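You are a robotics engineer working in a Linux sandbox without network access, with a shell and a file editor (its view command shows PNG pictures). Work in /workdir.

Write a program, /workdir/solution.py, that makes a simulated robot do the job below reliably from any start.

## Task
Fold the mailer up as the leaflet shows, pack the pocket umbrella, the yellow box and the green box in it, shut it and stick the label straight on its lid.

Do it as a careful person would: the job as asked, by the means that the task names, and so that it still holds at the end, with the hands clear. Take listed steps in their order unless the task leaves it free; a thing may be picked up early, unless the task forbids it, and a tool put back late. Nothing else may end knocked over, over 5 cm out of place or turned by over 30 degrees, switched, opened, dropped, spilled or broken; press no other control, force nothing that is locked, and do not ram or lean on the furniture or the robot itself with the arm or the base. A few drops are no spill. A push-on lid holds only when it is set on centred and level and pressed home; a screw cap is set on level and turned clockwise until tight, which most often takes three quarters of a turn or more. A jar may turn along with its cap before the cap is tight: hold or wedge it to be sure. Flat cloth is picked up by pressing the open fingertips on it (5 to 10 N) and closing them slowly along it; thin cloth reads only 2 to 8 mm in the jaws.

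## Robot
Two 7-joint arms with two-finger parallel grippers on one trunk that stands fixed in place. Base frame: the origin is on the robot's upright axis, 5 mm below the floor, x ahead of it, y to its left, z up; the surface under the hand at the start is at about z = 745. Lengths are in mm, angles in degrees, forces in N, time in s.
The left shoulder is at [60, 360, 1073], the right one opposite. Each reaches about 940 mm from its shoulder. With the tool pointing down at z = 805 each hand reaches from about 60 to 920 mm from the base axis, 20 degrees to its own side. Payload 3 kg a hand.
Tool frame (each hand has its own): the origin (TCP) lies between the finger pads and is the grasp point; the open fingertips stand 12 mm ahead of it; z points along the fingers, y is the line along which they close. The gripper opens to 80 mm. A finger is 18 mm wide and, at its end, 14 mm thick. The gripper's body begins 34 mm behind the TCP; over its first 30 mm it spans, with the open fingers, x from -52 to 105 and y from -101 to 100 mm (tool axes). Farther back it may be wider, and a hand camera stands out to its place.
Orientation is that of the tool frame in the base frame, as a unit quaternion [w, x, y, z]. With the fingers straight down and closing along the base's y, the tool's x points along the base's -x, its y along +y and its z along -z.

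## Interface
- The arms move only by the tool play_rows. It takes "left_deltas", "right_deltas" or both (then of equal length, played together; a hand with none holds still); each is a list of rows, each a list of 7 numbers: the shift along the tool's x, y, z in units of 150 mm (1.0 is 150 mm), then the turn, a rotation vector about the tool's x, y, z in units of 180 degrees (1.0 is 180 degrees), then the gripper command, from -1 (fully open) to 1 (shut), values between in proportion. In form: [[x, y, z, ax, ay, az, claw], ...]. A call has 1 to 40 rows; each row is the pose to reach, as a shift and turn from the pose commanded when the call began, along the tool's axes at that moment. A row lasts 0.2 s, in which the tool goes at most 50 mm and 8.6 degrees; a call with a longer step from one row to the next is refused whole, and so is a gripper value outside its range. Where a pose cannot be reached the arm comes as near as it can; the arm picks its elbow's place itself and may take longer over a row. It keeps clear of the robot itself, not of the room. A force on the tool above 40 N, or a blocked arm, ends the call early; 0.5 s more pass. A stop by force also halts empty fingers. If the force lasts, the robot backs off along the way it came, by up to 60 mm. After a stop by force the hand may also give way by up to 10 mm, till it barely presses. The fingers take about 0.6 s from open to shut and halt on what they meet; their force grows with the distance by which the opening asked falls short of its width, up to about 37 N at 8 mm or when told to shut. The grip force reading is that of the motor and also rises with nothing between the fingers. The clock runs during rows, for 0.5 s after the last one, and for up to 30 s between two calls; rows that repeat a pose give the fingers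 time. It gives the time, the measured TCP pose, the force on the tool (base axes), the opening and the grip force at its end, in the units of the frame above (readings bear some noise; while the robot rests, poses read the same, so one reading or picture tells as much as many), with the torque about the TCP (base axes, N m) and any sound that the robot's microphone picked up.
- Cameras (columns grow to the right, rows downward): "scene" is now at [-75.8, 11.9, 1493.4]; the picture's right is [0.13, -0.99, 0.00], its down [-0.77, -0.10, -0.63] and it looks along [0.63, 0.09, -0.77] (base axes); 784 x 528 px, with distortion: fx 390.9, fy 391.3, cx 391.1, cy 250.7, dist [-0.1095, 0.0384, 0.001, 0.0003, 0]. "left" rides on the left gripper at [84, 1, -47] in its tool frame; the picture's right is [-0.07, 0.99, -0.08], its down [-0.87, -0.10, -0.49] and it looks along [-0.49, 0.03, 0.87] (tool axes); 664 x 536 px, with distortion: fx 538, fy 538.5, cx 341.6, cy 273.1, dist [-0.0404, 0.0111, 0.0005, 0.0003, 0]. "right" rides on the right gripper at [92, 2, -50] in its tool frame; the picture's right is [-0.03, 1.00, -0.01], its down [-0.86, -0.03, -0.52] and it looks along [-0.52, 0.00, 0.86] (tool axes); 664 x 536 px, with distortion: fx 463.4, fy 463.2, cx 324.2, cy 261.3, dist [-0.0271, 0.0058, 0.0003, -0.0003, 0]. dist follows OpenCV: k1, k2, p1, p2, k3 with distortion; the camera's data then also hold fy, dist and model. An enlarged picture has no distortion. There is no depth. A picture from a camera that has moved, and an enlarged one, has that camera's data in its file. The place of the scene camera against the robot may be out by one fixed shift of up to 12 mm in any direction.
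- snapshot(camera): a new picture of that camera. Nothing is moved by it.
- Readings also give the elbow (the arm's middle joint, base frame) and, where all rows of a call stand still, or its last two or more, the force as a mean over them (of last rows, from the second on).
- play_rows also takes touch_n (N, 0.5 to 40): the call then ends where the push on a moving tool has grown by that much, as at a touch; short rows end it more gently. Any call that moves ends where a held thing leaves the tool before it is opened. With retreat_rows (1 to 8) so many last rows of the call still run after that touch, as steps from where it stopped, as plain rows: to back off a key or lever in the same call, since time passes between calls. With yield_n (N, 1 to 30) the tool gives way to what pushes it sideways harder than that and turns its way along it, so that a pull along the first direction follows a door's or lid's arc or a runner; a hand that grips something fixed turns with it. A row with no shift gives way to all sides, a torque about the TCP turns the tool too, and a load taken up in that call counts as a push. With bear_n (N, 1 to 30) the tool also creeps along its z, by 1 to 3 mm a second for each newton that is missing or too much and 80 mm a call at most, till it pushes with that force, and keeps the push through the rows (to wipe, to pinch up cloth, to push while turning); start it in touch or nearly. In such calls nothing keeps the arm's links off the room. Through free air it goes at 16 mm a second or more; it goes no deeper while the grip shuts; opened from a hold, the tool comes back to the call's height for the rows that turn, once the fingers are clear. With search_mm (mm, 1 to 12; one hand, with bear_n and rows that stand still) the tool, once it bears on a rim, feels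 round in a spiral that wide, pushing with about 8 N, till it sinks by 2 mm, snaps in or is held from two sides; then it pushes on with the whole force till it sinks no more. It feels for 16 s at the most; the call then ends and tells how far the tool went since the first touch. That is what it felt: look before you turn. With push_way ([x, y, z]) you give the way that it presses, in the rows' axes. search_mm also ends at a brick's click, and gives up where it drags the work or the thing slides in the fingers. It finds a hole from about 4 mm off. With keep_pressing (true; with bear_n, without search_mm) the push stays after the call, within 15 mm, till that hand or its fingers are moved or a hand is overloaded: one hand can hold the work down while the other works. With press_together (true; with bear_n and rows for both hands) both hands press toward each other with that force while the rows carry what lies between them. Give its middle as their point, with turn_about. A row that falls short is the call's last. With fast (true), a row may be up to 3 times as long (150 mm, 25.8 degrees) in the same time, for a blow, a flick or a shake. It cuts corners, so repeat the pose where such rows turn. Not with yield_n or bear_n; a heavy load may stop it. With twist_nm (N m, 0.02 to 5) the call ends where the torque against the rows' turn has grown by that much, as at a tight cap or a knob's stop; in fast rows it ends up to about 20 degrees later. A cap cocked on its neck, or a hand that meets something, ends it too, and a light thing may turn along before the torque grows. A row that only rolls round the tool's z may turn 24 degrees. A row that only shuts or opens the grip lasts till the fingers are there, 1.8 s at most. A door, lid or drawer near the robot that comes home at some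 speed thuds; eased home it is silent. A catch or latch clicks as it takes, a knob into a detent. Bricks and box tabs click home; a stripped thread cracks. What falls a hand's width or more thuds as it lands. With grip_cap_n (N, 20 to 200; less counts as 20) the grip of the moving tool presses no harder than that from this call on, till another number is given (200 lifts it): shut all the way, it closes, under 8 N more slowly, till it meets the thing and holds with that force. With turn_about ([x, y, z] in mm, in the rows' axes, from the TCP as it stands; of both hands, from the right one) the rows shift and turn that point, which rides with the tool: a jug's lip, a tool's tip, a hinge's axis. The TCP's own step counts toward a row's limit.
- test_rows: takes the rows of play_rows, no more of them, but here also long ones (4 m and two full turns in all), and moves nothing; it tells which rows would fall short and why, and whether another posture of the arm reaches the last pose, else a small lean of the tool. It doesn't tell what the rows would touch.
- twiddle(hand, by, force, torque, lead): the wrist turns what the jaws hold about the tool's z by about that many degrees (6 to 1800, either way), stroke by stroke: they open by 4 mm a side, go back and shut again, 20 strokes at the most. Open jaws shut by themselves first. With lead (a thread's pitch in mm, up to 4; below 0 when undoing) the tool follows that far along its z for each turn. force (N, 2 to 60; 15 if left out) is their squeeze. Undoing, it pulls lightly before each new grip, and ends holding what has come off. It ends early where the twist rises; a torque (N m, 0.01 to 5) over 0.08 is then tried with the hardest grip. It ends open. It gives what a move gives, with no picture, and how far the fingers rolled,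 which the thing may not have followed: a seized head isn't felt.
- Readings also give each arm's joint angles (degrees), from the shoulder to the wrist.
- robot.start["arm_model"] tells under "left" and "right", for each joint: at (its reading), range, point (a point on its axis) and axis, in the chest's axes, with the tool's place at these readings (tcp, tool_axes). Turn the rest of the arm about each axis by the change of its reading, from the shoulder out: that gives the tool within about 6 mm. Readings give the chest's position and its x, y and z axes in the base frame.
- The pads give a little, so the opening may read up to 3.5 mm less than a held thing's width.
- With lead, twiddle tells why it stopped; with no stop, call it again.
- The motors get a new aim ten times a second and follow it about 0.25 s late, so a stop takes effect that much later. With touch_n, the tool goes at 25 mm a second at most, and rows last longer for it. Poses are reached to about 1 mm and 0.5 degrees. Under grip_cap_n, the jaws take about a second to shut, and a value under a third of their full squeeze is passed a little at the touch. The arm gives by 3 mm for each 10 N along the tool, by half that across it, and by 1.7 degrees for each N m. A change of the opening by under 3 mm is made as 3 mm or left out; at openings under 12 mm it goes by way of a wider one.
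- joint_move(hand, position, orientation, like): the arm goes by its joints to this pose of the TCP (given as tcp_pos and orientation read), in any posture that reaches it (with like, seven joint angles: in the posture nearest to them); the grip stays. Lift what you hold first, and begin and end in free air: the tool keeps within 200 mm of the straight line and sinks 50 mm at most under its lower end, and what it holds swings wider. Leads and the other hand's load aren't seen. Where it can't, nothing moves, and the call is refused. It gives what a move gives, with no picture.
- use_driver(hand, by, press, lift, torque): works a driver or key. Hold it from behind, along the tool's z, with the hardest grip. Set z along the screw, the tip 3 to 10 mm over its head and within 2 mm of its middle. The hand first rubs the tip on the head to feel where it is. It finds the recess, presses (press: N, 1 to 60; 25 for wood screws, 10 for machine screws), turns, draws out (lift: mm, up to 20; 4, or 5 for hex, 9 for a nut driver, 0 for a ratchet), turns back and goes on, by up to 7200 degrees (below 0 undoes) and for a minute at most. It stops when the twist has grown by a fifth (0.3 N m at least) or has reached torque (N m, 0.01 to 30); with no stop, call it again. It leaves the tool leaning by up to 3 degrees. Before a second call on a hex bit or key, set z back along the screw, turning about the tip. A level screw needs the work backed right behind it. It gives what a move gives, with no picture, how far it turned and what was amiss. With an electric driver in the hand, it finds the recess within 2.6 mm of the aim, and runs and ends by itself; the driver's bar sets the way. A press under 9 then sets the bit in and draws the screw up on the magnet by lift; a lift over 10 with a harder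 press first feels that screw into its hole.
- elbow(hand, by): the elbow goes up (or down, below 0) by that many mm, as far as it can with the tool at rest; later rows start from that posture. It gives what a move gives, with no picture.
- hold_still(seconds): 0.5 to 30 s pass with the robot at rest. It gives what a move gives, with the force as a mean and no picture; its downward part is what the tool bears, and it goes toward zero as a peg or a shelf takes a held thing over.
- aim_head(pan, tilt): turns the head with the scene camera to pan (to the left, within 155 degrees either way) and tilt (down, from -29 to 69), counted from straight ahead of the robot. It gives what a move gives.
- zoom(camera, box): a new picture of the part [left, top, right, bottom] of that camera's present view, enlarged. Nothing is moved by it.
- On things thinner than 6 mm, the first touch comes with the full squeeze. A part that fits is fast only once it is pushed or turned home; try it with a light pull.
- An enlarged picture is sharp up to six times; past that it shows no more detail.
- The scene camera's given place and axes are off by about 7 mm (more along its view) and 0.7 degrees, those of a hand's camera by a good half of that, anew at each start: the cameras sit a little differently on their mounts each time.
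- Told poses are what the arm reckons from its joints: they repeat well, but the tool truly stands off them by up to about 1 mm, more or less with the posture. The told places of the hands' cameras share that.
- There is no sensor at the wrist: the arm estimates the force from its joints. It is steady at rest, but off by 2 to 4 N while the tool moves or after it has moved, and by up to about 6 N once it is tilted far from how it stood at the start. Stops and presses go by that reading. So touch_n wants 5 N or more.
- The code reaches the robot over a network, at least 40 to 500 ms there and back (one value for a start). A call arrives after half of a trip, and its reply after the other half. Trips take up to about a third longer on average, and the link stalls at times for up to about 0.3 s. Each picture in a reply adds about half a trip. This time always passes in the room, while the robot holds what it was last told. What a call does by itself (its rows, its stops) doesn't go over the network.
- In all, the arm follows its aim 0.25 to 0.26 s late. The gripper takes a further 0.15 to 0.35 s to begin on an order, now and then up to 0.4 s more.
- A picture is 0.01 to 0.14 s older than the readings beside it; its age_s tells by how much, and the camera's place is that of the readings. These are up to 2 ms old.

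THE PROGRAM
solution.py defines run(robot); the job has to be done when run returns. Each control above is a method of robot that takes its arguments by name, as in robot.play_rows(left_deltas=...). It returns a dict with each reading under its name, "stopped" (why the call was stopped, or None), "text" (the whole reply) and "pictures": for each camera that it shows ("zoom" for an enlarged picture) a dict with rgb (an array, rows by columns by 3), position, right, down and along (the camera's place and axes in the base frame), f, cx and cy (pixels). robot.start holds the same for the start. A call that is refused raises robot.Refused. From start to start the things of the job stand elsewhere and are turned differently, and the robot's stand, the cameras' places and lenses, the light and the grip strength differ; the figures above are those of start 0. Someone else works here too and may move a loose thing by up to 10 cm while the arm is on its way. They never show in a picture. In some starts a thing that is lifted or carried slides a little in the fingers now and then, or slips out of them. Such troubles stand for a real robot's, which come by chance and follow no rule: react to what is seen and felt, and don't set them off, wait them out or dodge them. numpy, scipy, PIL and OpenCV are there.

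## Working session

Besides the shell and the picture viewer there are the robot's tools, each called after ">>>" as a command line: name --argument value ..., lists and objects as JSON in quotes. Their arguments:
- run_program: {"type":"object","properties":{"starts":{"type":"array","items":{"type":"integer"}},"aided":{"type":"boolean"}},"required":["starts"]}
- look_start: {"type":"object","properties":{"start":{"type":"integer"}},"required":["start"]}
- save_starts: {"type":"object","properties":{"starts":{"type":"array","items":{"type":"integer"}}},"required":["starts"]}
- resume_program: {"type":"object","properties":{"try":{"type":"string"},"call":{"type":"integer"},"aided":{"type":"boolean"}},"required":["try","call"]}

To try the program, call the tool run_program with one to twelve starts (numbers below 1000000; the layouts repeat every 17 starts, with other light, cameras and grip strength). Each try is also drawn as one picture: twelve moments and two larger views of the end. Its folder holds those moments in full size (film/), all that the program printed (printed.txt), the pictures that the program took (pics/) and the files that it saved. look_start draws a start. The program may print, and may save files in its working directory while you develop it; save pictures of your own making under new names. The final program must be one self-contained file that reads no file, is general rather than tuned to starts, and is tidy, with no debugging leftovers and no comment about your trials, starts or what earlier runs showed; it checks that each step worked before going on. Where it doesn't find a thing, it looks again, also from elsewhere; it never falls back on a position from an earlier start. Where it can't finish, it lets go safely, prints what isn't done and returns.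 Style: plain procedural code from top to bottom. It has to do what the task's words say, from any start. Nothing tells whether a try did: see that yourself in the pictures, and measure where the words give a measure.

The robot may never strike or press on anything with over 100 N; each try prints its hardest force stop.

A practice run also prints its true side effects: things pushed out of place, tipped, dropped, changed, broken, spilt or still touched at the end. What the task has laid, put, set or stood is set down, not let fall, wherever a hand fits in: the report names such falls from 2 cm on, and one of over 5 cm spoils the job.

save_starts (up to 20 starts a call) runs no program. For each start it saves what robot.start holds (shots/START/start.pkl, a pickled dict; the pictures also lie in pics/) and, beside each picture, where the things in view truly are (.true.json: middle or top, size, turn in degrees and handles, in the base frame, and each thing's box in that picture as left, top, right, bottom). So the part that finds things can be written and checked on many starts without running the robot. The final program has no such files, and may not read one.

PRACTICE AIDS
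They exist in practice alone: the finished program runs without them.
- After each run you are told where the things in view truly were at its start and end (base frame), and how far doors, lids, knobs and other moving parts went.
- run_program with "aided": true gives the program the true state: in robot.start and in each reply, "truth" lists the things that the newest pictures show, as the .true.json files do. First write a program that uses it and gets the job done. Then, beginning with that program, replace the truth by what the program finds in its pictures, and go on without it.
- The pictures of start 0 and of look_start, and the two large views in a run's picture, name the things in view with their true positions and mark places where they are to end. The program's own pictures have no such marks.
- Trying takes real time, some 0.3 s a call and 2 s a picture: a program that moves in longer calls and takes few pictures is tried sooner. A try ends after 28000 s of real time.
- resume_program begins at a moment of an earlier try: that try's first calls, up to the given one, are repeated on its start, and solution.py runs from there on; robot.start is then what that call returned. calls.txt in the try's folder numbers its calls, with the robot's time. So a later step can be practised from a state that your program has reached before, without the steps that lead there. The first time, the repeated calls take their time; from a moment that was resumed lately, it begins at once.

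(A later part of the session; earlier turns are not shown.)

View /workdir/pics/v.png

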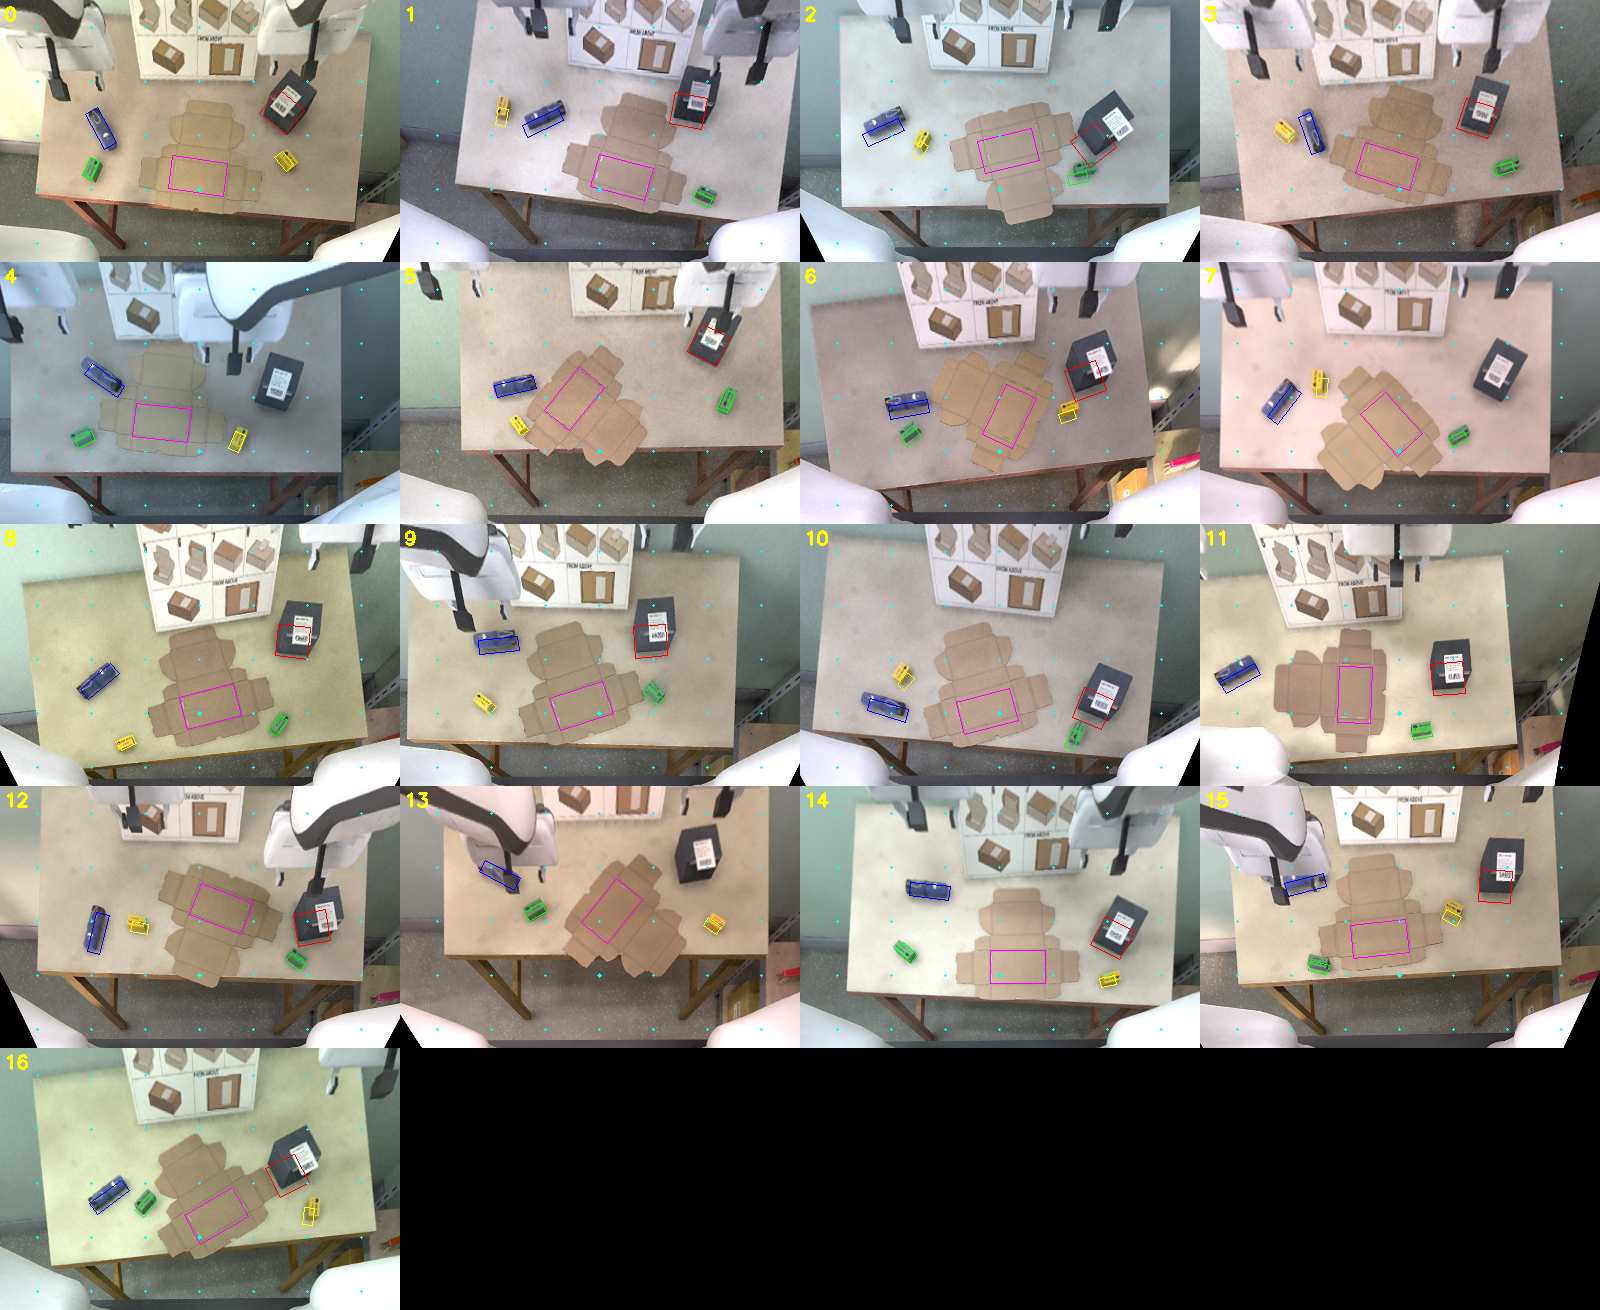

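```bash
cd /workdir; ls; ls dev src; wc -l src/*.py dev/*.py; cat src/10_core.py
```

```text
__pycache__
dev
pics
runs
shots
solution.py
src
start0
dev:
be-1.npz
be1.npz
dbg.py
e1.py
e10.py
e11.py
e12.py
e13.py
e14.py
e15.py
e16.py
e17.py
e18.py
e19.py
e2.py
e20.py
e21.py
e22.py
e23.py
e3.py
e4.py
e5.py
e6.py
e7.py
e8.py
e9.py
geo.py
lay.py
lg
lib0.py
log.txt
mk
mont.py
o1
o2
off.py
rect.py
t1.py
t10.py
t11.py
t12.py
t2.py
t3.py
t4.py
t5.py
t6.py
t7.py
t8.py
t9.py
tr.py

src:
10_core.py
50_fold.py
60_pack.py
70_shut.py
  205 src/10_core.py
  170 src/50_fold.py
   85 src/60_pack.py
  118 src/70_shut.py
   74 dev/dbg.py
   19 dev/e1.py
   14 dev/e10.py
   18 dev/e11.py
   15 dev/e12.py
   17 dev/e13.py
   26 dev/e14.py
    7 dev/e15.py
    7 dev/e16.py
   25 dev/e17.py
   12 dev/e18.py
   16 dev/e19.py
   22 dev/e2.py
    6 dev/e20.py
    9 dev/e21.py
   16 dev/e22.py
   17 dev/e23.py
   18 dev/e3.py
   20 dev/e4.py
   16 dev/e5.py
    8 dev/e6.py
   29 dev/e7.py
   15 dev/e8.py
   25 dev/e9.py
  125 dev/geo.py
   21 dev/lay.py
  123 dev/lib0.py
   19 dev/mont.py
    8 dev/off.py
   16 dev/rect.py
   15 dev/t1.py
    6 dev/t10.py
    9 dev/t11.py
   20 dev/t12.py
    6 dev/t2.py
   20 dev/t3.py
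   22 dev/t4.py
   21 dev/t5.py
   21 dev/t6.py
   21 dev/t7.py
    7 dev/t8.py
   29 dev/t9.py
    7 dev/tr.py
 1545 total
import cv2
import numpy as np
from numpy.linalg import inv, norm
from scipy.optimize import least_squares
from scipy.spatial.transform import Rotation

X, Y, Z = np.eye(3)
HANDS = ("left", "right")
SIDE = {"left": -1, "right": 1}
OTHER = {"left": "right", "right": "left"}

state = {}


class Trouble(Exception):
    """A step did not work."""


# ---------------------------------------------------------------- poses

def sin(degrees):
    return np.sin(np.radians(degrees))


def cos(degrees):
    return np.cos(np.radians(degrees))


def wrap(degrees, period=360):
    return (degrees + period / 2) % period - period / 2


def unit(vector):
    return np.asarray(vector, float) / norm(vector)


def heading(vector):
    return np.degrees(np.arctan2(vector[1], vector[0]))


def rot(axis, degrees):
    return Rotation.from_rotvec(unit(axis) * np.radians(degrees)).as_matrix()


def axes(z, x):
    """The rotation with this z axis and the x axis nearest to x."""
    z = unit(z)
    x = unit(x - z * np.dot(x, z))
    return np.column_stack([x, np.cross(z, x), z])


def pose(position, rotation=np.eye(3)):
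    result = np.eye(4)
    result[:3, :3], result[:3, 3] = rotation, position
    return result


def about(point, axis, degrees):
    """The motion that turns about a line."""
    turn = rot(axis, degrees)
    return pose(point - turn @ point, turn)


def carry(frame, points):
    return np.asarray(points, float) @ frame[:3, :3].T + frame[:3, 3]


def up(frame, height):
    return pose([0, 0, height]) @ frame


def back(frame, distance):
    """A tool pose drawn back along its fingers."""
    return frame @ pose([0, 0, -distance])


def tip(rotation, place, y=0, x=0, z=12):
    """The tool pose that puts the tool's point (x, y, z) at a place."""
    return pose(place - rotation @ [x, y, z], rotation)


def between(first, second, part):
    turn = Rotation.from_matrix(first[:3, :3].T @ second[:3, :3]).as_rotvec()
    return pose(first[:3, 3] * (1 - part) + second[:3, 3] * part,
                first[:3, :3] @ Rotation.from_rotvec(turn * part).as_matrix())


def gap(first, second):
    """Distance and angle between two poses."""
    turn = Rotation.from_matrix(first[:3, :3].T @ second[:3, :3])
    return np.array([norm(first[:3, 3] - second[:3, 3]), np.degrees(turn.magnitude())])


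# ---------------------------------------------------------------- moving the arms

def reading(hand, name):
    return np.array(state["readings"][f"{hand}_{name}"], float)


def measured(hand):
    w, x, y, z = reading(hand, "orientation")
    return pose(reading(hand, "tcp_pos"), Rotation.from_quat([x, y, z, w]).as_matrix())


def aim(hand):
    """The pose that the hand was last told."""
    return state["aim"][hand]


def begin(robot):
    state.update(robot=robot, clicks=0, readings=robot.hold_still(seconds=0.5))
    state["aim"] = {hand: measured(hand) for hand in HANDS}
    state["opening"] = {hand: float(reading(hand, "grip_width")) for hand in HANDS}


def spread_rows(paths, step, turn):
    """Cuts the hands' waypoints into rows of (pose, opening) that keep in step."""
    rows = {hand: [(aim(hand), state["opening"][hand])] for hand in paths}
    for index in range(max(map(len, paths.values()))):
        legs = {}
        for hand, path in paths.items():
            goal = path[min(index, len(path) - 1)]
            legs[hand] = rows[hand][-1] + (goal if isinstance(goal, tuple) else (goal, rows[hand][-1][1]))
        count = int(max(max(gap(leg[0], leg[2]) / [step, turn]) for leg in legs.values()) * 0.999) + 1
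        for hand, (start, was, goal, opening) in legs.items():
            rows[hand] += [(between(start, goal, part), was + (opening - was) * part)
                           for part in np.arange(1, count + 1) / count]
    return {hand: found[1:] + found[-1:] for hand, found in rows.items()}


def go(paths, step=30, turn=6, **options):
    """Moves hands through waypoints: poses or (pose, opening). Returns why it stopped, or None."""
    paths = {hand: path if isinstance(path, list) else [path] for hand, path in paths.items()}
    rows = spread_rows(paths, step, turn)
    for first in range(0, len(next(iter(rows.values()))), 40):
        deltas = {}
        for hand in rows:
            part = [(inv(aim(hand)) @ goal, opening) for goal, opening in rows[hand][first:first + 40]]
            deltas[hand + "_deltas"] = [
                np.r_[move[:3, 3] / 150, Rotation.from_matrix(move[:3, :3]).as_rotvec() / np.pi,
                      np.clip(1 - opening / 40, -1, 1)].tolist() for move, opening in part]
        state["readings"] = state["robot"].play_rows(**deltas, **options)
        state["clicks"] += state["readings"]["text"].count("click")
        for hand in rows:
            state["aim"][hand], state["opening"][hand] = rows[hand][first:first + 40][-1]
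        stopped = state["readings"]["stopped"]
        if stopped:
            state["aim"] = {hand: measured(hand) for hand in HANDS}
            return stopped
        if "out of reach" in state["readings"]["text"]:
            short = [hand for hand in rows if any(gap(aim(hand), measured(hand)) > [6, 4])]
            state["aim"].update({hand: measured(hand) for hand in short})
            if short:
                return "out of reach"
    return None


def jaws(hand, opening, **options):
    go({hand: (aim(hand), opening)}, **options)
    return float(reading(hand, "grip_width"))


def swing(hand, goal, like):
    """Takes the arm to a pose by its joints, in the posture nearest to the given one."""
    x, y, z, w = Rotation.from_matrix(goal[:3, :3]).as_quat().tolist()
    state["readings"] = state["robot"].joint_move(
        hand=hand, position=goal[:3, 3].tolist(), orientation=[w, x, y, z], like=[float(angle) for angle in like])
    state["aim"][hand] = measured(hand)


def bear(hand, force):
    """Presses straight down with this force."""
    for attempt in range(4):
        error = reading(hand, "wrist_force") - [0, 0, force]
        if attempt and max(abs(error)) < 3:
            break
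        go({hand: pose(np.clip(error * [0.25, 0.25, 0.3], -6, 6)) @ aim(hand)}, step=2)


def settle(hand):
    """A free hand stands where it was told to."""
    state["aim"][hand] = measured(hand)


def move(hand, path, step=30, turn=6, **options):
    stopped = go({hand: path}, step, turn, **options)
    if stopped:
        raise Trouble(f"the {hand} arm stopped: {stopped}")


def glide(hand, path, step=40):
    """Moves through free air."""
    move(hand, path, step, 8)
    goal = aim(hand)
    if any(gap(goal, measured(hand)) > [2, 1]):
        state["readings"] = state["robot"].hold_still(seconds=0.5)
        settle(hand)
        move(hand, goal)


def leaning(camera, along_x=0, along_y=0):
    """Fingers down, the hand camera toward a heading, the wrist leant toward x and y."""
    lean = np.hypot(along_x, along_y)
    upright = axes(-Z, [cos(camera), sin(camera), 0])
    return rot([-along_y, along_x, 0], lean) @ upright if lean else upright
```

```bash
cd /workdir; cat src/50_fold.py; cat src/60_pack.py
```

```text
# ---------------------------------------------------------------- folding the tray

HALF_DEPTH, HALF_WIDTH, WALL = 61.6, 103.3, 58.0


def at(hand, u, v, w, camera=270, out=0, rear=0):
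    """A tool pose on the hand's own side of the mailer, given as for the right side."""
    side = SIDE[hand]
    return state["box"] @ pose([side * u, v, w], leaning(270 + side * (camera - 270), side * out, rear))


def stroke(hand, keys):
    """Waypoints from rows of u, v, w, camera, out, rear, opening."""
    return [(at(hand, *key[:6]), key[6]) for key in keys]


def rolled(angle):
    """The bottom panel turned up about the back crease."""
    return about([0, HALF_DEPTH, 1.5], -X, angle)


def on_front_wall(hand, front, roll=0):
    """The pinch on the front wall, in the mailer's frame."""
    side = SIDE[hand]
    return (rolled(roll) @ about([0, -HALF_DEPTH, 1.5], -X, front)
            @ pose([side * 75, -HALF_DEPTH - 44, 1.5], axes(Y, side * X)))


def raise_walls():
    box = state["box"]
    ramp = rot(-X, 50) @ axes(Y, -X)
    under = [box @ tip(ramp, carry(rolled(angle), [-75, -120.3, 0]), -20, 0, -6) for angle in range(0, 46, 5)]
    holding = [box @ tip(leaning(270, 0, 35), [45, 102, w], 0, -8) for w in (80, 20, -2)]
    forward = box[:3, 1]
    go({"left": [(pose(60 * Z - 50 * forward) @ under[0], 40), pose(-25 * forward) @ under[0]],
        "right": [(holding[0], 80), holding[1]]})
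    settle("left")
    settle("right")
    move("right", holding[2], 4)
    bear("right", 14)
    move("left", under, 10)
    move("left", (box @ on_front_wall("left", 0, 50), 10), 6)
    jaws("left", 0)
    move("left", [box @ on_front_wall("left", 0, angle) for angle in range(55, 76, 5)], 15)
    see('roll', box)
    glide("right", [back(aim("right"), 50), at("right", 230, 120, 130, 270, 15, 20), at("right", 300, 60, 150, 240, 25)])
    move("left", [box @ on_front_wall("left", 0, angle) for angle in range(80, 126, 5)], 15)
    see('roll', box)
    move("left", [box @ on_front_wall("left", max(0, 55 - angle), angle) for angle in range(120, -1, -5)], 20)
    move("left", [box @ on_front_wall("left", angle) for angle in range(60, 91, 5)])


BACK_EAR = [(150, 66, 26, 180, 42, 5, 80), (153, 56, 28, 180, 42, 5, 64), (154, 30, 41, 183, 39, 1, 59),
            (141, 14, 48, 187, 37, -4, 55), (119, 9, 52, 190, 34, -8, 50), (107, 23, 53, 218, 22, -7, 36),
            (89, 44, 52, 245, 9, -6, 22), (75, 58, 49, 265, 0, -5, 14)]
FRONT_EAR = [(140, -128), (146, -94), (137, -71), (112, -57), (89, -57), (75, -64), (64, -75)]


def fold_ears(hand):
    sweep = stroke(hand, BACK_EAR)
    glide(hand, [(at(hand, 250, 66, 110, 180, 42, 5), 80), at(hand, 200, 66, 34, 180, 42, 5)])
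    move(hand, sweep[:1], 12)
    move(hand, sweep[1:5], 10)
    move(hand, sweep[5:], 10)
    glide(hand, stroke(hand, [(70, 30, 75, 265, 0, -5, 14), (100, 0, 120, 280, 0, 0, 14), (140, -128, 100, 350, 0, 0, 60)]))
    move(hand, [at(hand, u, v, 44, 350) for u, v in FRONT_EAR], 12)
    glide(hand, [at(hand, 66, -62, 100, 350), at(hand, 150, -62, 130, 330)])


def tilt_up(holder, angle):
    """The holder's motion that tips the mailer up about the bottom edge on its own side."""
    side = SIDE[holder]
    return state["box"] @ about([side * HALF_WIDTH, 0, 0], side * Y, angle) @ inv(state["box"])


def outer_finger(hand, u, w, lean, opening):
    """The waypoint that puts the front edge of the outer finger's pad at (u, w)."""
    half = opening / 2
    return at(hand, u - half * cos(lean) + 12 * sin(lean), -15, w + half * sin(lean) + 12 * cos(lean), 270, lean), opening


def inner_finger(hand, u, w, lean, opening, thickness=0):
    """The waypoint that puts a front edge of the inner finger at (u, w)."""
    span = opening + thickness
    return outer_finger(hand, u + span * cos(lean), w - span * sin(lean), lean, opening)


def on_door(angle, radius):
    return HALF_WIDTH + radius * cos(angle) + 1.5 * sin(angle), 1.5 + radius * sin(angle) - 1.5 * cos(angle)


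def crease_door(hand):
    holder = OTHER[hand]
    level = aim(holder)
    glide(hand, [outer_finger(hand, 255, 90, 45, 80), outer_finger(hand, 250, 20, 45, 80)])
    move(holder, tilt_up(holder, 8) @ level, 10, 2)
    move(hand, outer_finger(hand, 208, 20, 45, 80), 10)
    move(holder, level, 10, 2)
    move(hand, [outer_finger(hand, *on_door(angle, 104), 45, 80) for angle in range(15, 81, 8)], 12)
    glide(hand, [outer_finger(hand, *on_door(angle, radius), 45, 80) for angle, radius in ((60, 104), (40, 104), (15, 150))])


def take_front_wall(hand):
    grasp = state["box"] @ on_front_wall(hand, 88)
    glide(hand, [at(hand, 240, -30, 160, 290, 25), (at(hand, 85, -HALF_DEPTH, 110, 360), 24)])
    move(hand, [up(grasp, 35), grasp], 15)
    jaws(hand, 0)


def leave_front_wall(hand):
    go({hand: measured(hand)})
    jaws(hand, 24)
    glide(hand, [up(aim(hand), 70), at(hand, 200, -40, 140, 290, 20)])


def hold_ears(hand):
    """Drags the back ear forward with the palm till it lies on both ears, which keeps the two walls up."""
    press = [back(at(hand, 126, v - 58.5, w, 382, -0.37 * lean, 0.93 * lean), -34) for v, w, lean in
             ((43, 77, 0), (43, 65, 1.5), (35, 63, 1.5), (27, 61, 1.5), (17, 58, 1.5), (9, 55, 1.7), (-1, 54, 1.8), (-1, 49.5, 2.5))]
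    glide(hand, [(up(press[0], 50), 0), press[0]], 15)
    move(hand, press, 4)
    see('straddle', state["box"]); log(carry(inv(state["box"])@measured(hand),[[0,63,-34],[0,-37,-34]]).ravel())


def on_top(angle, radius):
    return HALF_WIDTH - radius * sin(angle) + 1.5 * cos(angle), 1.5 + WALL + radius * cos(angle) + 1.5 * sin(angle)


def roll_side(hand):
    """Raises the outer wall and rolls the inner wall over the ears, between the open fingers."""
    box = state["box"]
    glide(hand, [inner_finger(hand, 222, 130, 38, 46, 12), inner_finger(hand, 218, 58, 38, 46, 12)])
    move(hand, [inner_finger(hand, 190, 58, 38, 46, 12)]
         + [inner_finger(hand, *on_door(angle, max(82, 122 - angle / 2)), min(angle, 45), 46, 12) for angle in range(40, 91, 10)], 10)
    move(hand, [inner_finger(hand, *on_top(angle, 25), 45, 46, 12) for angle in (15, 30, 45)]
         + [inner_finger(hand, *on_top(angle, 18), 45, 46) for angle in (60, 72)], 4)
    see('roll', box)
    move(hand, [inner_finger(hand, 71, 68, 40, 46), inner_finger(hand, 60, 52, 25, 52), inner_finger(hand, 60, 34, 10, 48),
                inner_finger(hand, 68, 22, -3, 40)], 5, 3)
    see('roll', box)
    move(hand, [inner_finger(hand, 80, 23, 1, 27), inner_finger(hand, 85, 23, 2, 27)], 3, 2)
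    see('roll', box)


def lock_side(hand):
    """Squeezes the rolled wall, and presses it down with the palm, till its tabs click."""
    clicks = state["clicks"]
    for attempt in range(2):
        jaws(hand, 0, grip_cap_n=20)
        see('shut', state["box"])
        for lean in (5, -3, 6, -4, 7, -4):
            if reading(hand, "grip_width") < 11:
                break
            go({hand: at(hand, 99.5, -15, 33, 270, lean)}, 2, 2)
            see('rock', state["box"])
        go({hand: [at(hand, 99.5, -15, 30), at(hand, 99.5, -15, 19)]}, 2, 2)
        see('lock', state["box"])
        go({hand: at(hand, 99.5, -15, 28)}, 3)
        jaws(hand, 14)
        go({hand: at(hand, 99.5, -15, 17)}, 2)
        see('lock', state["box"])
        go({hand: at(hand, 99.5, -15, 30)}, 5)
        if state["clicks"] > clicks:
            break
    else:
        raise Trouble("the tabs did not click")
    jaws(hand, 30)
    glide(hand, [at(hand, 99, -15, 100), at(hand, 200, -30, 150, 290, 20)])


# ---------------------------------------------------------------- packing

def in_tray(hand, u, v, w, lean):
    """The fingertips at a place of the mailer, closing across it, the wrist leant to the front."""
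    return state["box"] @ tip(leaning(270 + 90 * SIDE[hand], 0, -lean), np.array([u, v, w]))


def pick(hand, name):
    place, size = locate(name)
    easy = 180 + 90 * SIDE[hand]
    camera = easy + wrap(heading(place[:3, 0]) - easy, 180)
    depth = size[2] / 2 + 9 if name == "pocket umbrella" else 14
    grasp = tip(leaning(camera), place[:3, 3] + (size[2] - depth) * Z)
    glide(hand, [(up(grasp, 100), size[1] + 24), up(grasp, 30)])
    move(hand, grasp, 10)
    width = jaws(hand, 0, grip_cap_n=20)
    move(hand, up(grasp, 90))
    return width


def beside_lid(hand, camera):
    """Waypoints from where the hand is to the tray's front corner, clear of the lid."""
    u, v, w = (inv(state["box"]) @ aim(hand))[:3, 3]
    return [at(hand, max(SIDE[hand] * u, 260), v, 115, camera), at(hand, 230, -60, 115, camera)]


def hold_tray(hand):
    grasp = at(hand, 76, -HALF_DEPTH, 52, 360, 40)
    glide(hand, [(back(grasp, 90), 24), back(grasp, 40)])
    move(hand, grasp, 12)
    jaws(hand, 0, grip_cap_n=200)


def leave_tray(hand):
    go({hand: measured(hand)})
    jaws(hand, 24)
    glide(hand, [back(aim(hand), 60), at(hand, 230, -60, 115, 360)])


def pack_umbrella():
    box = state["box"]
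    width = pick("left", "pocket umbrella")
    glide("left", beside_lid("left", 360))
    hold_tray("right")
    glide("left", in_tray("left", -6, -50, 85, 8))
    move("left", [in_tray("left", -6, 10, 76, 8), in_tray("left", -6, 10, 22, 5)], 10)
    see("umb", box)
    jaws("left", width + 7)
    move("left", [in_tray("left", -6, 10, 50, 8), (in_tray("left", -6, -10, 70, 8), 40)], 10)
    jaws("left", 0)
    see("umb", box)
    move("left", [in_tray("left", -6, *key) for key in ((-29, 45, 0), (-29, 25, 0), (-23, 21, 0), (44 - width, 21, 4))], 4)
    see("umb", box)
    glide("left", [in_tray("left", -6, -25, 50, 8), in_tray("left", -6, -50, 100, 8), at("left", 230, -60, 115, 360)], 20)
    leave_tray("right")


def pick_lengthwise(hand, name):
    """One finger first slides the box a little, so that the other is sure to pass its far end."""
    place, size = locate(name)
    easy = 180 + 45 * SIDE[hand]
    upright = leaning(easy + wrap(heading(place[:3, 1]) - easy, 180))
    tilted = upright @ rot(X, 17)
    along = upright[:, 1]
    end = place[:3, 3] + along * size[0] / 2 + (size[2] - 15) * Z
    glide(hand, [(tip(tilted, end + 8 * along + 100 * Z, 40), 80), tip(tilted, end + 8 * along + 30 * Z, 40)])
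    move(hand, [tip(tilted, end + 8 * along, 40), tip(tilted, end - 3 * along, 40), tip(upright, end - 3 * along, 40),
                tip(upright, end - (3 + size[0] / 2) * along)], 6, 3)
    width = jaws(hand, 0, grip_cap_n=20)
    move(hand, up(aim(hand), 90))
    return width


def pack_box(hand, name, side):
    length = pick_lengthwise(hand, name)
    slant = leaning(270, -15 * side)
    over = [state["box"] @ tip(slant, np.array([side * u, -28, w]), side * length / 2) for u, w in
            ((68 - length, 85), (76 - length, 40), (78 - length, 13))]
    glide(hand, beside_lid(hand, 300) + over[:1])
    move(hand, over[1:], 10)
    see("box", state["box"])
    jaws(hand, length + 6)
    glide(hand, over[1::-1] + [at(hand, 230, -60, 115, 300)], 20)
```

```bash
cd /workdir; cat src/70_shut.py; cat dev/dbg.py; cat dev/e22.py dev/e23.py; cat dev/mk dev/lg
```

```text
# ---------------------------------------------------------------- shutting the lid

LID, WING_HINGE = 119.4, 91.7


def lid_frame(angle):
    """On the lid's crease: x along it, y out of the lid's outer face, z along the lid."""
    return state["box"] @ pose([0, HALF_DEPTH, WALL + 1.5], rot(X, angle))


def wing_frame(hand, angle, lid):
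    return lid_frame(lid) @ pose([SIDE[hand] * WING_HINGE, 0, 0], rot(Z, -SIDE[hand] * angle))


def flap_frame(angle, lid):
    return lid_frame(lid) @ pose([0, 0, LID], rot(X, angle))


def on_wing(hand, angle, lid):
    side = SIDE[hand]
    return wing_frame(hand, angle, lid) @ pose([side * 44, 0, 66], leaning(270 + side * 90, side * 52))


def on_flap(angle, lid):
    return flap_frame(angle, lid) @ pose([70, 0, 39], leaning(180, 60))


def crease_flap(lid):
    hold_tray("left")
    grasp = on_flap(0, lid)
    glide("right", [(at("right", 260, -20, 220, 290, 20), 40), at("right", 260, 40, 260, 180, 45), back(grasp, 90), back(grasp, 40)])
    move("right", grasp, 12)
    jaws("right", 0, grip_cap_n=200)
    move("right", [on_flap(*key) for key in np.linspace((0, lid), (115, lid), 24)])
    move("right", [on_flap(angle, lid) for angle in range(110, 59, -5)])
    jaws("right", 30)
    glide("right", [back(aim("right"), 60), at("right", 260, 20, 230, 290, 30), at("right", 230, 60, 220, 360, 30)])
    leave_tray("left")


def crease_wings(lid):
    both({hand: [(back(on_wing(hand, 0, lid), 90), 40), back(on_wing(hand, 0, lid), 45)] for hand in HANDS}, 30)
    both({hand: on_wing(hand, 0, lid) for hand in HANDS}, 12)
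    both({hand: (aim(hand), 0) for hand in HANDS})
    keys = [(0, 0, lid), (35, 35, lid), (35, 117, lid), (50, 50, lid), (117, 50, lid), (60, 60, lid + 5)]
    for first, second in zip(keys, keys[1:]):
        both({hand: [on_wing(hand, key[index], key[2]) for key in np.linspace(first, second, 13)[1:]]
              for index, hand in enumerate(HANDS)}, 20, 8)
        if max(second) > 100: see('wing', state["box"])
    both({hand: (aim(hand), 26) for hand in HANDS})
    both({hand: up(back(aim(hand), 35), 20) for hand in HANDS})


def round_wing(hand, wing, lid, clear=0, along=80):
    """One fingertip on the wing and the other behind the lid."""
    side = SIDE[hand]
    front = carry(inv(lid_frame(lid)) @ wing_frame(hand, wing, lid), [side * 33, 1.5, along])
    across = np.array([-side * sin(38), cos(38), 0])
    opening = (1.5 + clear - front[1]) / across[1]
    fingers = -np.array([side * cos(38) * cos(25), sin(38) * cos(25), sin(25)])
    return lid_frame(lid) @ tip(axes(fingers, Z), front + across * opening / 2, 0, 8), opening


def both(paths, step=20, turn=6):
    stopped = go(paths, step, turn)
    if stopped:
        raise Trouble(f"the arms stopped: {stopped}")


def drawn(waypoint, distance):
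    return back(waypoint[0], distance), waypoint[1]


def lower_by_wings(lid):
    first = {hand: round_wing(hand, 40, lid, 8) for hand in HANDS}
    both({hand: [at(hand, 240, 70, 230, 320, 35), drawn(first[hand], 60), first[hand]] for hand in HANDS})
    see('fork', state['box']); angles('fork',0)
    keys = ([(wing, lid, 6) for wing in range(45, 96, 10)] + list(np.linspace((96, lid, 0, 79), (96, 50, 0, 73), 14))
            + [(92, 56, 0, 78), (80, 60, 0, 82)])
    both({hand: [round_wing(hand, *key) for key in keys] for hand in HANDS}, 8)
    see('lower', state["box"]); assert norm(true_box()[:2,3]-state['box'][:2,3])<30


def round_hinge(lid, clear=0):
    """One fingertip on the lid and the other behind the back wall."""
    front = carry(inv(state["box"]) @ lid_frame(lid), [-35, 1.5, 62])
    rear = np.array([-35, HALF_DEPTH + 1.5 + clear, 45])
    fingers = cos(30) * unit(np.cross(rear - front, X)) + sin(30) * X
    return state["box"] @ tip(axes(fingers, -X), (front + rear) / 2, 0, 8), min(norm(rear - front), 80)


def before_flap(flap, lid, radius=36, clear=0):
    place = carry(flap_frame(flap, lid), [-25, 1.5 + clear, radius])
    return tip(state["box"][:3, :3] @ leaning(270, 0, -30), place, 0, -8), 50


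def tuck_flap():
    box = state["box"] = state["box"] @ pose(-10 * Y)
    glide("left", [back(aim("left"), 50), drawn(round_hinge(56, 10), 40)])
    move("left", [round_hinge(56, 10), round_hinge(57)], 6)
    see('tuck', box)
    glide("right", [back(aim("right"), 50), at("right", 120, -70, 200, 290, 20), before_flap(55, 56, 36, 50)])
    move("right", [before_flap(flap, 57) for flap in range(50, 116, 5)], 6)
    see('tuck', box)
    keys = ((113, 60, 36), (111, 64, 35), (108, 68, 32), (104, 72, 28), (100, 76, 22))
    both({"left": [round_hinge(key[1]) for key in keys], "right": [before_flap(*key) for key in keys]}, 4)
    see('tuck', box)
    glide("right", [before_flap(100, 76, 18, 20), at("right", 20, -90, 130, 270, 0, -20)])
    see('tuck', box)
    move("left", [round_hinge(lid) for lid in (80, 84, 88)], 4)
    see('tuck', box)
    glide("right", (at("right", 30, -50, 95, 310, 25, -10), 20))
    go({"right": at("right", 30, -50, 66, 310, 25, -10)}, 5, touch_n=20)
    see('press', box)
    glide("right", [up(aim("right"), 40), at("right", 230, -60, 150, 270)])
    glide("left", [back(aim("left"), 60), at("left", 230, 0, 150, 330)])

# ======== debug
import pickle, sys
from PIL import Image
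LOG=open('log.txt','w')
def log(*a): LOG.write(' '.join(map(str,a))+'\n'); LOG.flush()
np.set_printoptions(precision=1,suppress=True,linewidth=200)
TRUTH={}; DBG={'n':0,'verbose':True,'k':0}
class Spy:
    def __init__(s,r): s.r=r; s.start=r.start; s.Refused=r.Refused
    def __getattr__(s,n):
        def f(**k):
            DBG['n']+=1; r=getattr(s.r,n)(**k); note(r)
            if n in('play_rows','joint_move'): DBG['text']=r['text']
            return r
        return f
def note(r):
    for t in r.get('truth') or []: TRUTH[t['name']]=t
_begin=begin
def begin(robot):
    _begin(Spy(robot)); note(robot.start)
    for h in HANDS:
        if reading(h,'finger_force')>8: state['opening'][h]=0
_go=go
def go(paths,*a,**k):
    goal={h:(p[-1] if isinstance(p,list) else p) for h,p in paths.items()}; goal={h:(g[0] if isinstance(g,tuple) else g) for h,g in goal.items()}
    s=_go(paths,*a,**k); r=state['readings']; f=sys._getframe(1)
    while f.f_code.co_name in('move','glide','jaws'): f=f.f_back
    extra=[l[:200] for l in DBG['text'].split('\n') if not l.startswith(('time_s','left_','right_','left joints','right joints','chest','head','stop'))]
    if (DBG['verbose'] and f.f_code.co_name not in('bear',)) or extra or (s and 'touch_n' not in k):
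        log(f" #{DBG['n']} {f.f_code.co_name}",*[f"{h[0]} e{gap(measured(h),goal[h])} F{np.round(reading(h,'wrist_force')).astype(int)} g{r[h+'_grip_width']}"+(str(reading(h,'joint angles').astype(int)) if s or DBG.get('q') else '') for h in paths],(s or '')[:80],extra or '')
    return s
def _proj(c,P):
    P=np.asarray(P,float)-c['position']; z=P@c['along']; x=P@c['right']/z; y=P@c['down']/z
    if c.get('dist') is not None:
        k1,k2,p1,p2,k3=c['dist']; r2=x*x+y*y; g=1+r2*(k1+r2*(k2+r2*k3)); x,y=x*g,y*g
    return np.array([c['cx']+c['f']*x,c['cy']+c['f']*y])
SHORT={'front wall':'f','back wall':'b','lid':'lid','tuck flap':'flap','front ear':'fe','back ear':'be','outer wall':'H1','wall top':'H2','inner wall':'H3','lid wing':'w'}
def short(n):
    n=n[7:]
    for s in('left ','right '):
        if n.startswith(s): return SHORT.get(n[len(s):],n)+s[0].upper()
    return SHORT.get(n,n)
def see(name,M=None,half=230,cam='scene'):
    R=state['robot']
    if cam=='scene':
        if 'scene' not in DBG: DBG['scene']=R.snapshot(camera='scene')['pictures']['scene']
        c=DBG['scene']; P=M[:3,3]+[0,0,60]; p=_proj(c,P); w=half*c['f']/((P-c['position'])@c['along'])
        r=R.zoom(camera='scene',box=[int(b) for b in(max(0,p[0]-w),max(0,p[1]-w*.67),min(783,p[0]+w),min(527,p[1]+w*.67))])
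    else: r=R.snapshot(camera=cam)
    c=list(r['pictures'].values())[0]; DBG['k']+=1; name='%02d%s'%(DBG['k'],name); T=r.get('truth') or []
    log(f"#{DBG['n']} pic",name,' '.join(f"{short(t['name'])}={t['now']:.1f}" for t in sorted(T,key=lambda t:t['name']) if 'now' in t and abs(t['now'])>1.5 and not(DBG.get('late') and 88<t['now']<91 and short(t['name'])[:2] not in('li','fl','wL','wR'))),[(t['centre'],t['yaw'],t['tilt']) for t in T if t['name']=='mailer'])
    Image.fromarray(c['rgb']).save(name+'.png'); pickle.dump((c,state['readings'],T),open(name+'.pkl','wb'))
def true_box():
    t=TRUTH['mailer']; return pose([*t['centre'][:2],t['foot_top_z'][0]],rot(Z,t['yaw']))
def ang(n): return TRUTH['mailer '+n]['now']
# ======== experiment
def guard(f):
    def run(robot):
        try: f(robot)
        except Exception as e:
            import traceback; log('EXC',repr(e)[:300],[(t.name,t.lineno) for t in traceback.extract_tb(e.__traceback__)[1:]])
    return run
def angles(name,M):
    R=state['robot']; T={}
    for cam in('left','right','scene'):
        for t in R.snapshot(camera=cam).get('truth') or []: T[t['name']]=t
    log(f"#{DBG['n']} ang",name,' '.join(f"{short(n)}={t['now']:.1f}" for n,t in sorted(T.items()) if 'now' in t and abs(t['now'])>1.5 and not(DBG.get('late') and 88<t['now']<91 and short(t['name'])[:2] not in('li','fl','wL','wR'))),[(t['centre'],t['yaw'],t['tilt']) for t in T.values() if t['name']=='mailer'])
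def true_item(name):
    t=TRUTH[name]; return pose([*t['centre'][:2],t['foot_top_z'][0]],rot(Z,t['yaw'])),np.array(t['size'])
def items():
    M=true_box()
    log('  items',*[f"{n[:6]} {carry(inv(M),TRUTH[n]['centre'])} y{wrap(TRUTH[n]['yaw']-TRUTH['mailer']['yaw'],180):.0f} t{TRUTH[n]['tilt']}" for n in('pocket umbrella','yellow box','green box')])
if 'locate' not in globals(): locate=true_item
def lab(name):
    see(name,cam='left'); t=TRUTH['label']; log('   label',t['centre'],t['yaw'],t['tilt'],t['foot_top_z'],t['size'],TRUTH['label feeder']['centre'])
def run(robot):
    begin(robot); DBG['late']=1; DBG['q']=1
    state['box']=M=pose([472,10,747],rot(Z,-90))
    L=pose([504,-401,822],rot(Z,-118))
    swing('right',pose([500,-450,1000],leaning(152)),[0,0,0,130,0,50,0])
    glide('left',pose([470,-230,900],leaning(120,-10,35)))
    g=L@tip(leaning(270,58),np.array([30-14,-45+11,0]))
    glide('right',[(up(back(g,45),50),30),back(g,45)@pose([0,-8,0])])
    lab('a')
    move('right',g,5); lab('b')
    jaws('right',0); lab('c')
    move('right',up(g,20),4); lab('d')
    move('right',up(g,50),4); lab('e')
    move('right',up(g,100),6); lab('f')
def lab(name,cam='scene'):
    see(name,state['box'],130,cam=cam); note(state['robot'].snapshot(camera='left')); t=TRUTH['label']; log('   label',carry(inv(state['box']),t['centre']),t['yaw'],t['tilt'],np.array(t['foot_top_z'])-747)
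def run(robot):
    begin(robot); DBG['late']=1; DBG['q']=1
    state['box']=M=pose([472,10,747],rot(Z,-90))
    g=lambda u,w:M@tip(leaning(270,52),np.array([u,-34,w]))
    p=lambda u,v,w,l=22:M@tip(leaning(180,-l),np.array([u,v,w]),0,8)
    glide('left',[up(aim('left'),60),(at('left',120,0,170,360,10),0)])
    glide('right',[g(30,150),g(30,105)])
    lab('a','left')
    move('right',g(30,92),3); lab('b','left')
    move('right',g(35,83),3); lab('c','left')
    move('right',g(38,75),3); lab('d','left')
    glide('left',[p(0,15,90),p(0,15,68)]); go({'left':p(0,15,52)},3,touch_n=8); lab('e')
    jaws('right',10); lab('f')
    move('right',g(65,77),4); lab('g')
    glide('right',[g(100,120),at('right',230,-60,170,270)]); glide('left',[p(0,15,90),at('left',120,0,170,360,10)]); lab('h','left')
#!/bin/bash
cd /workdir; cat src/*.py dev/dbg.py dev/$1.py > solution.py; echo "run=guard(run)" >> solution.py; python3 -m py_compile solution.py
#!/bin/bash
d=$(ls -dt /workdir/runs/* | head -1); [ -n "$1" ] && d=$(ls -d /workdir/runs/$1*); echo $d; cut -c1-330 $d/log.txt
```

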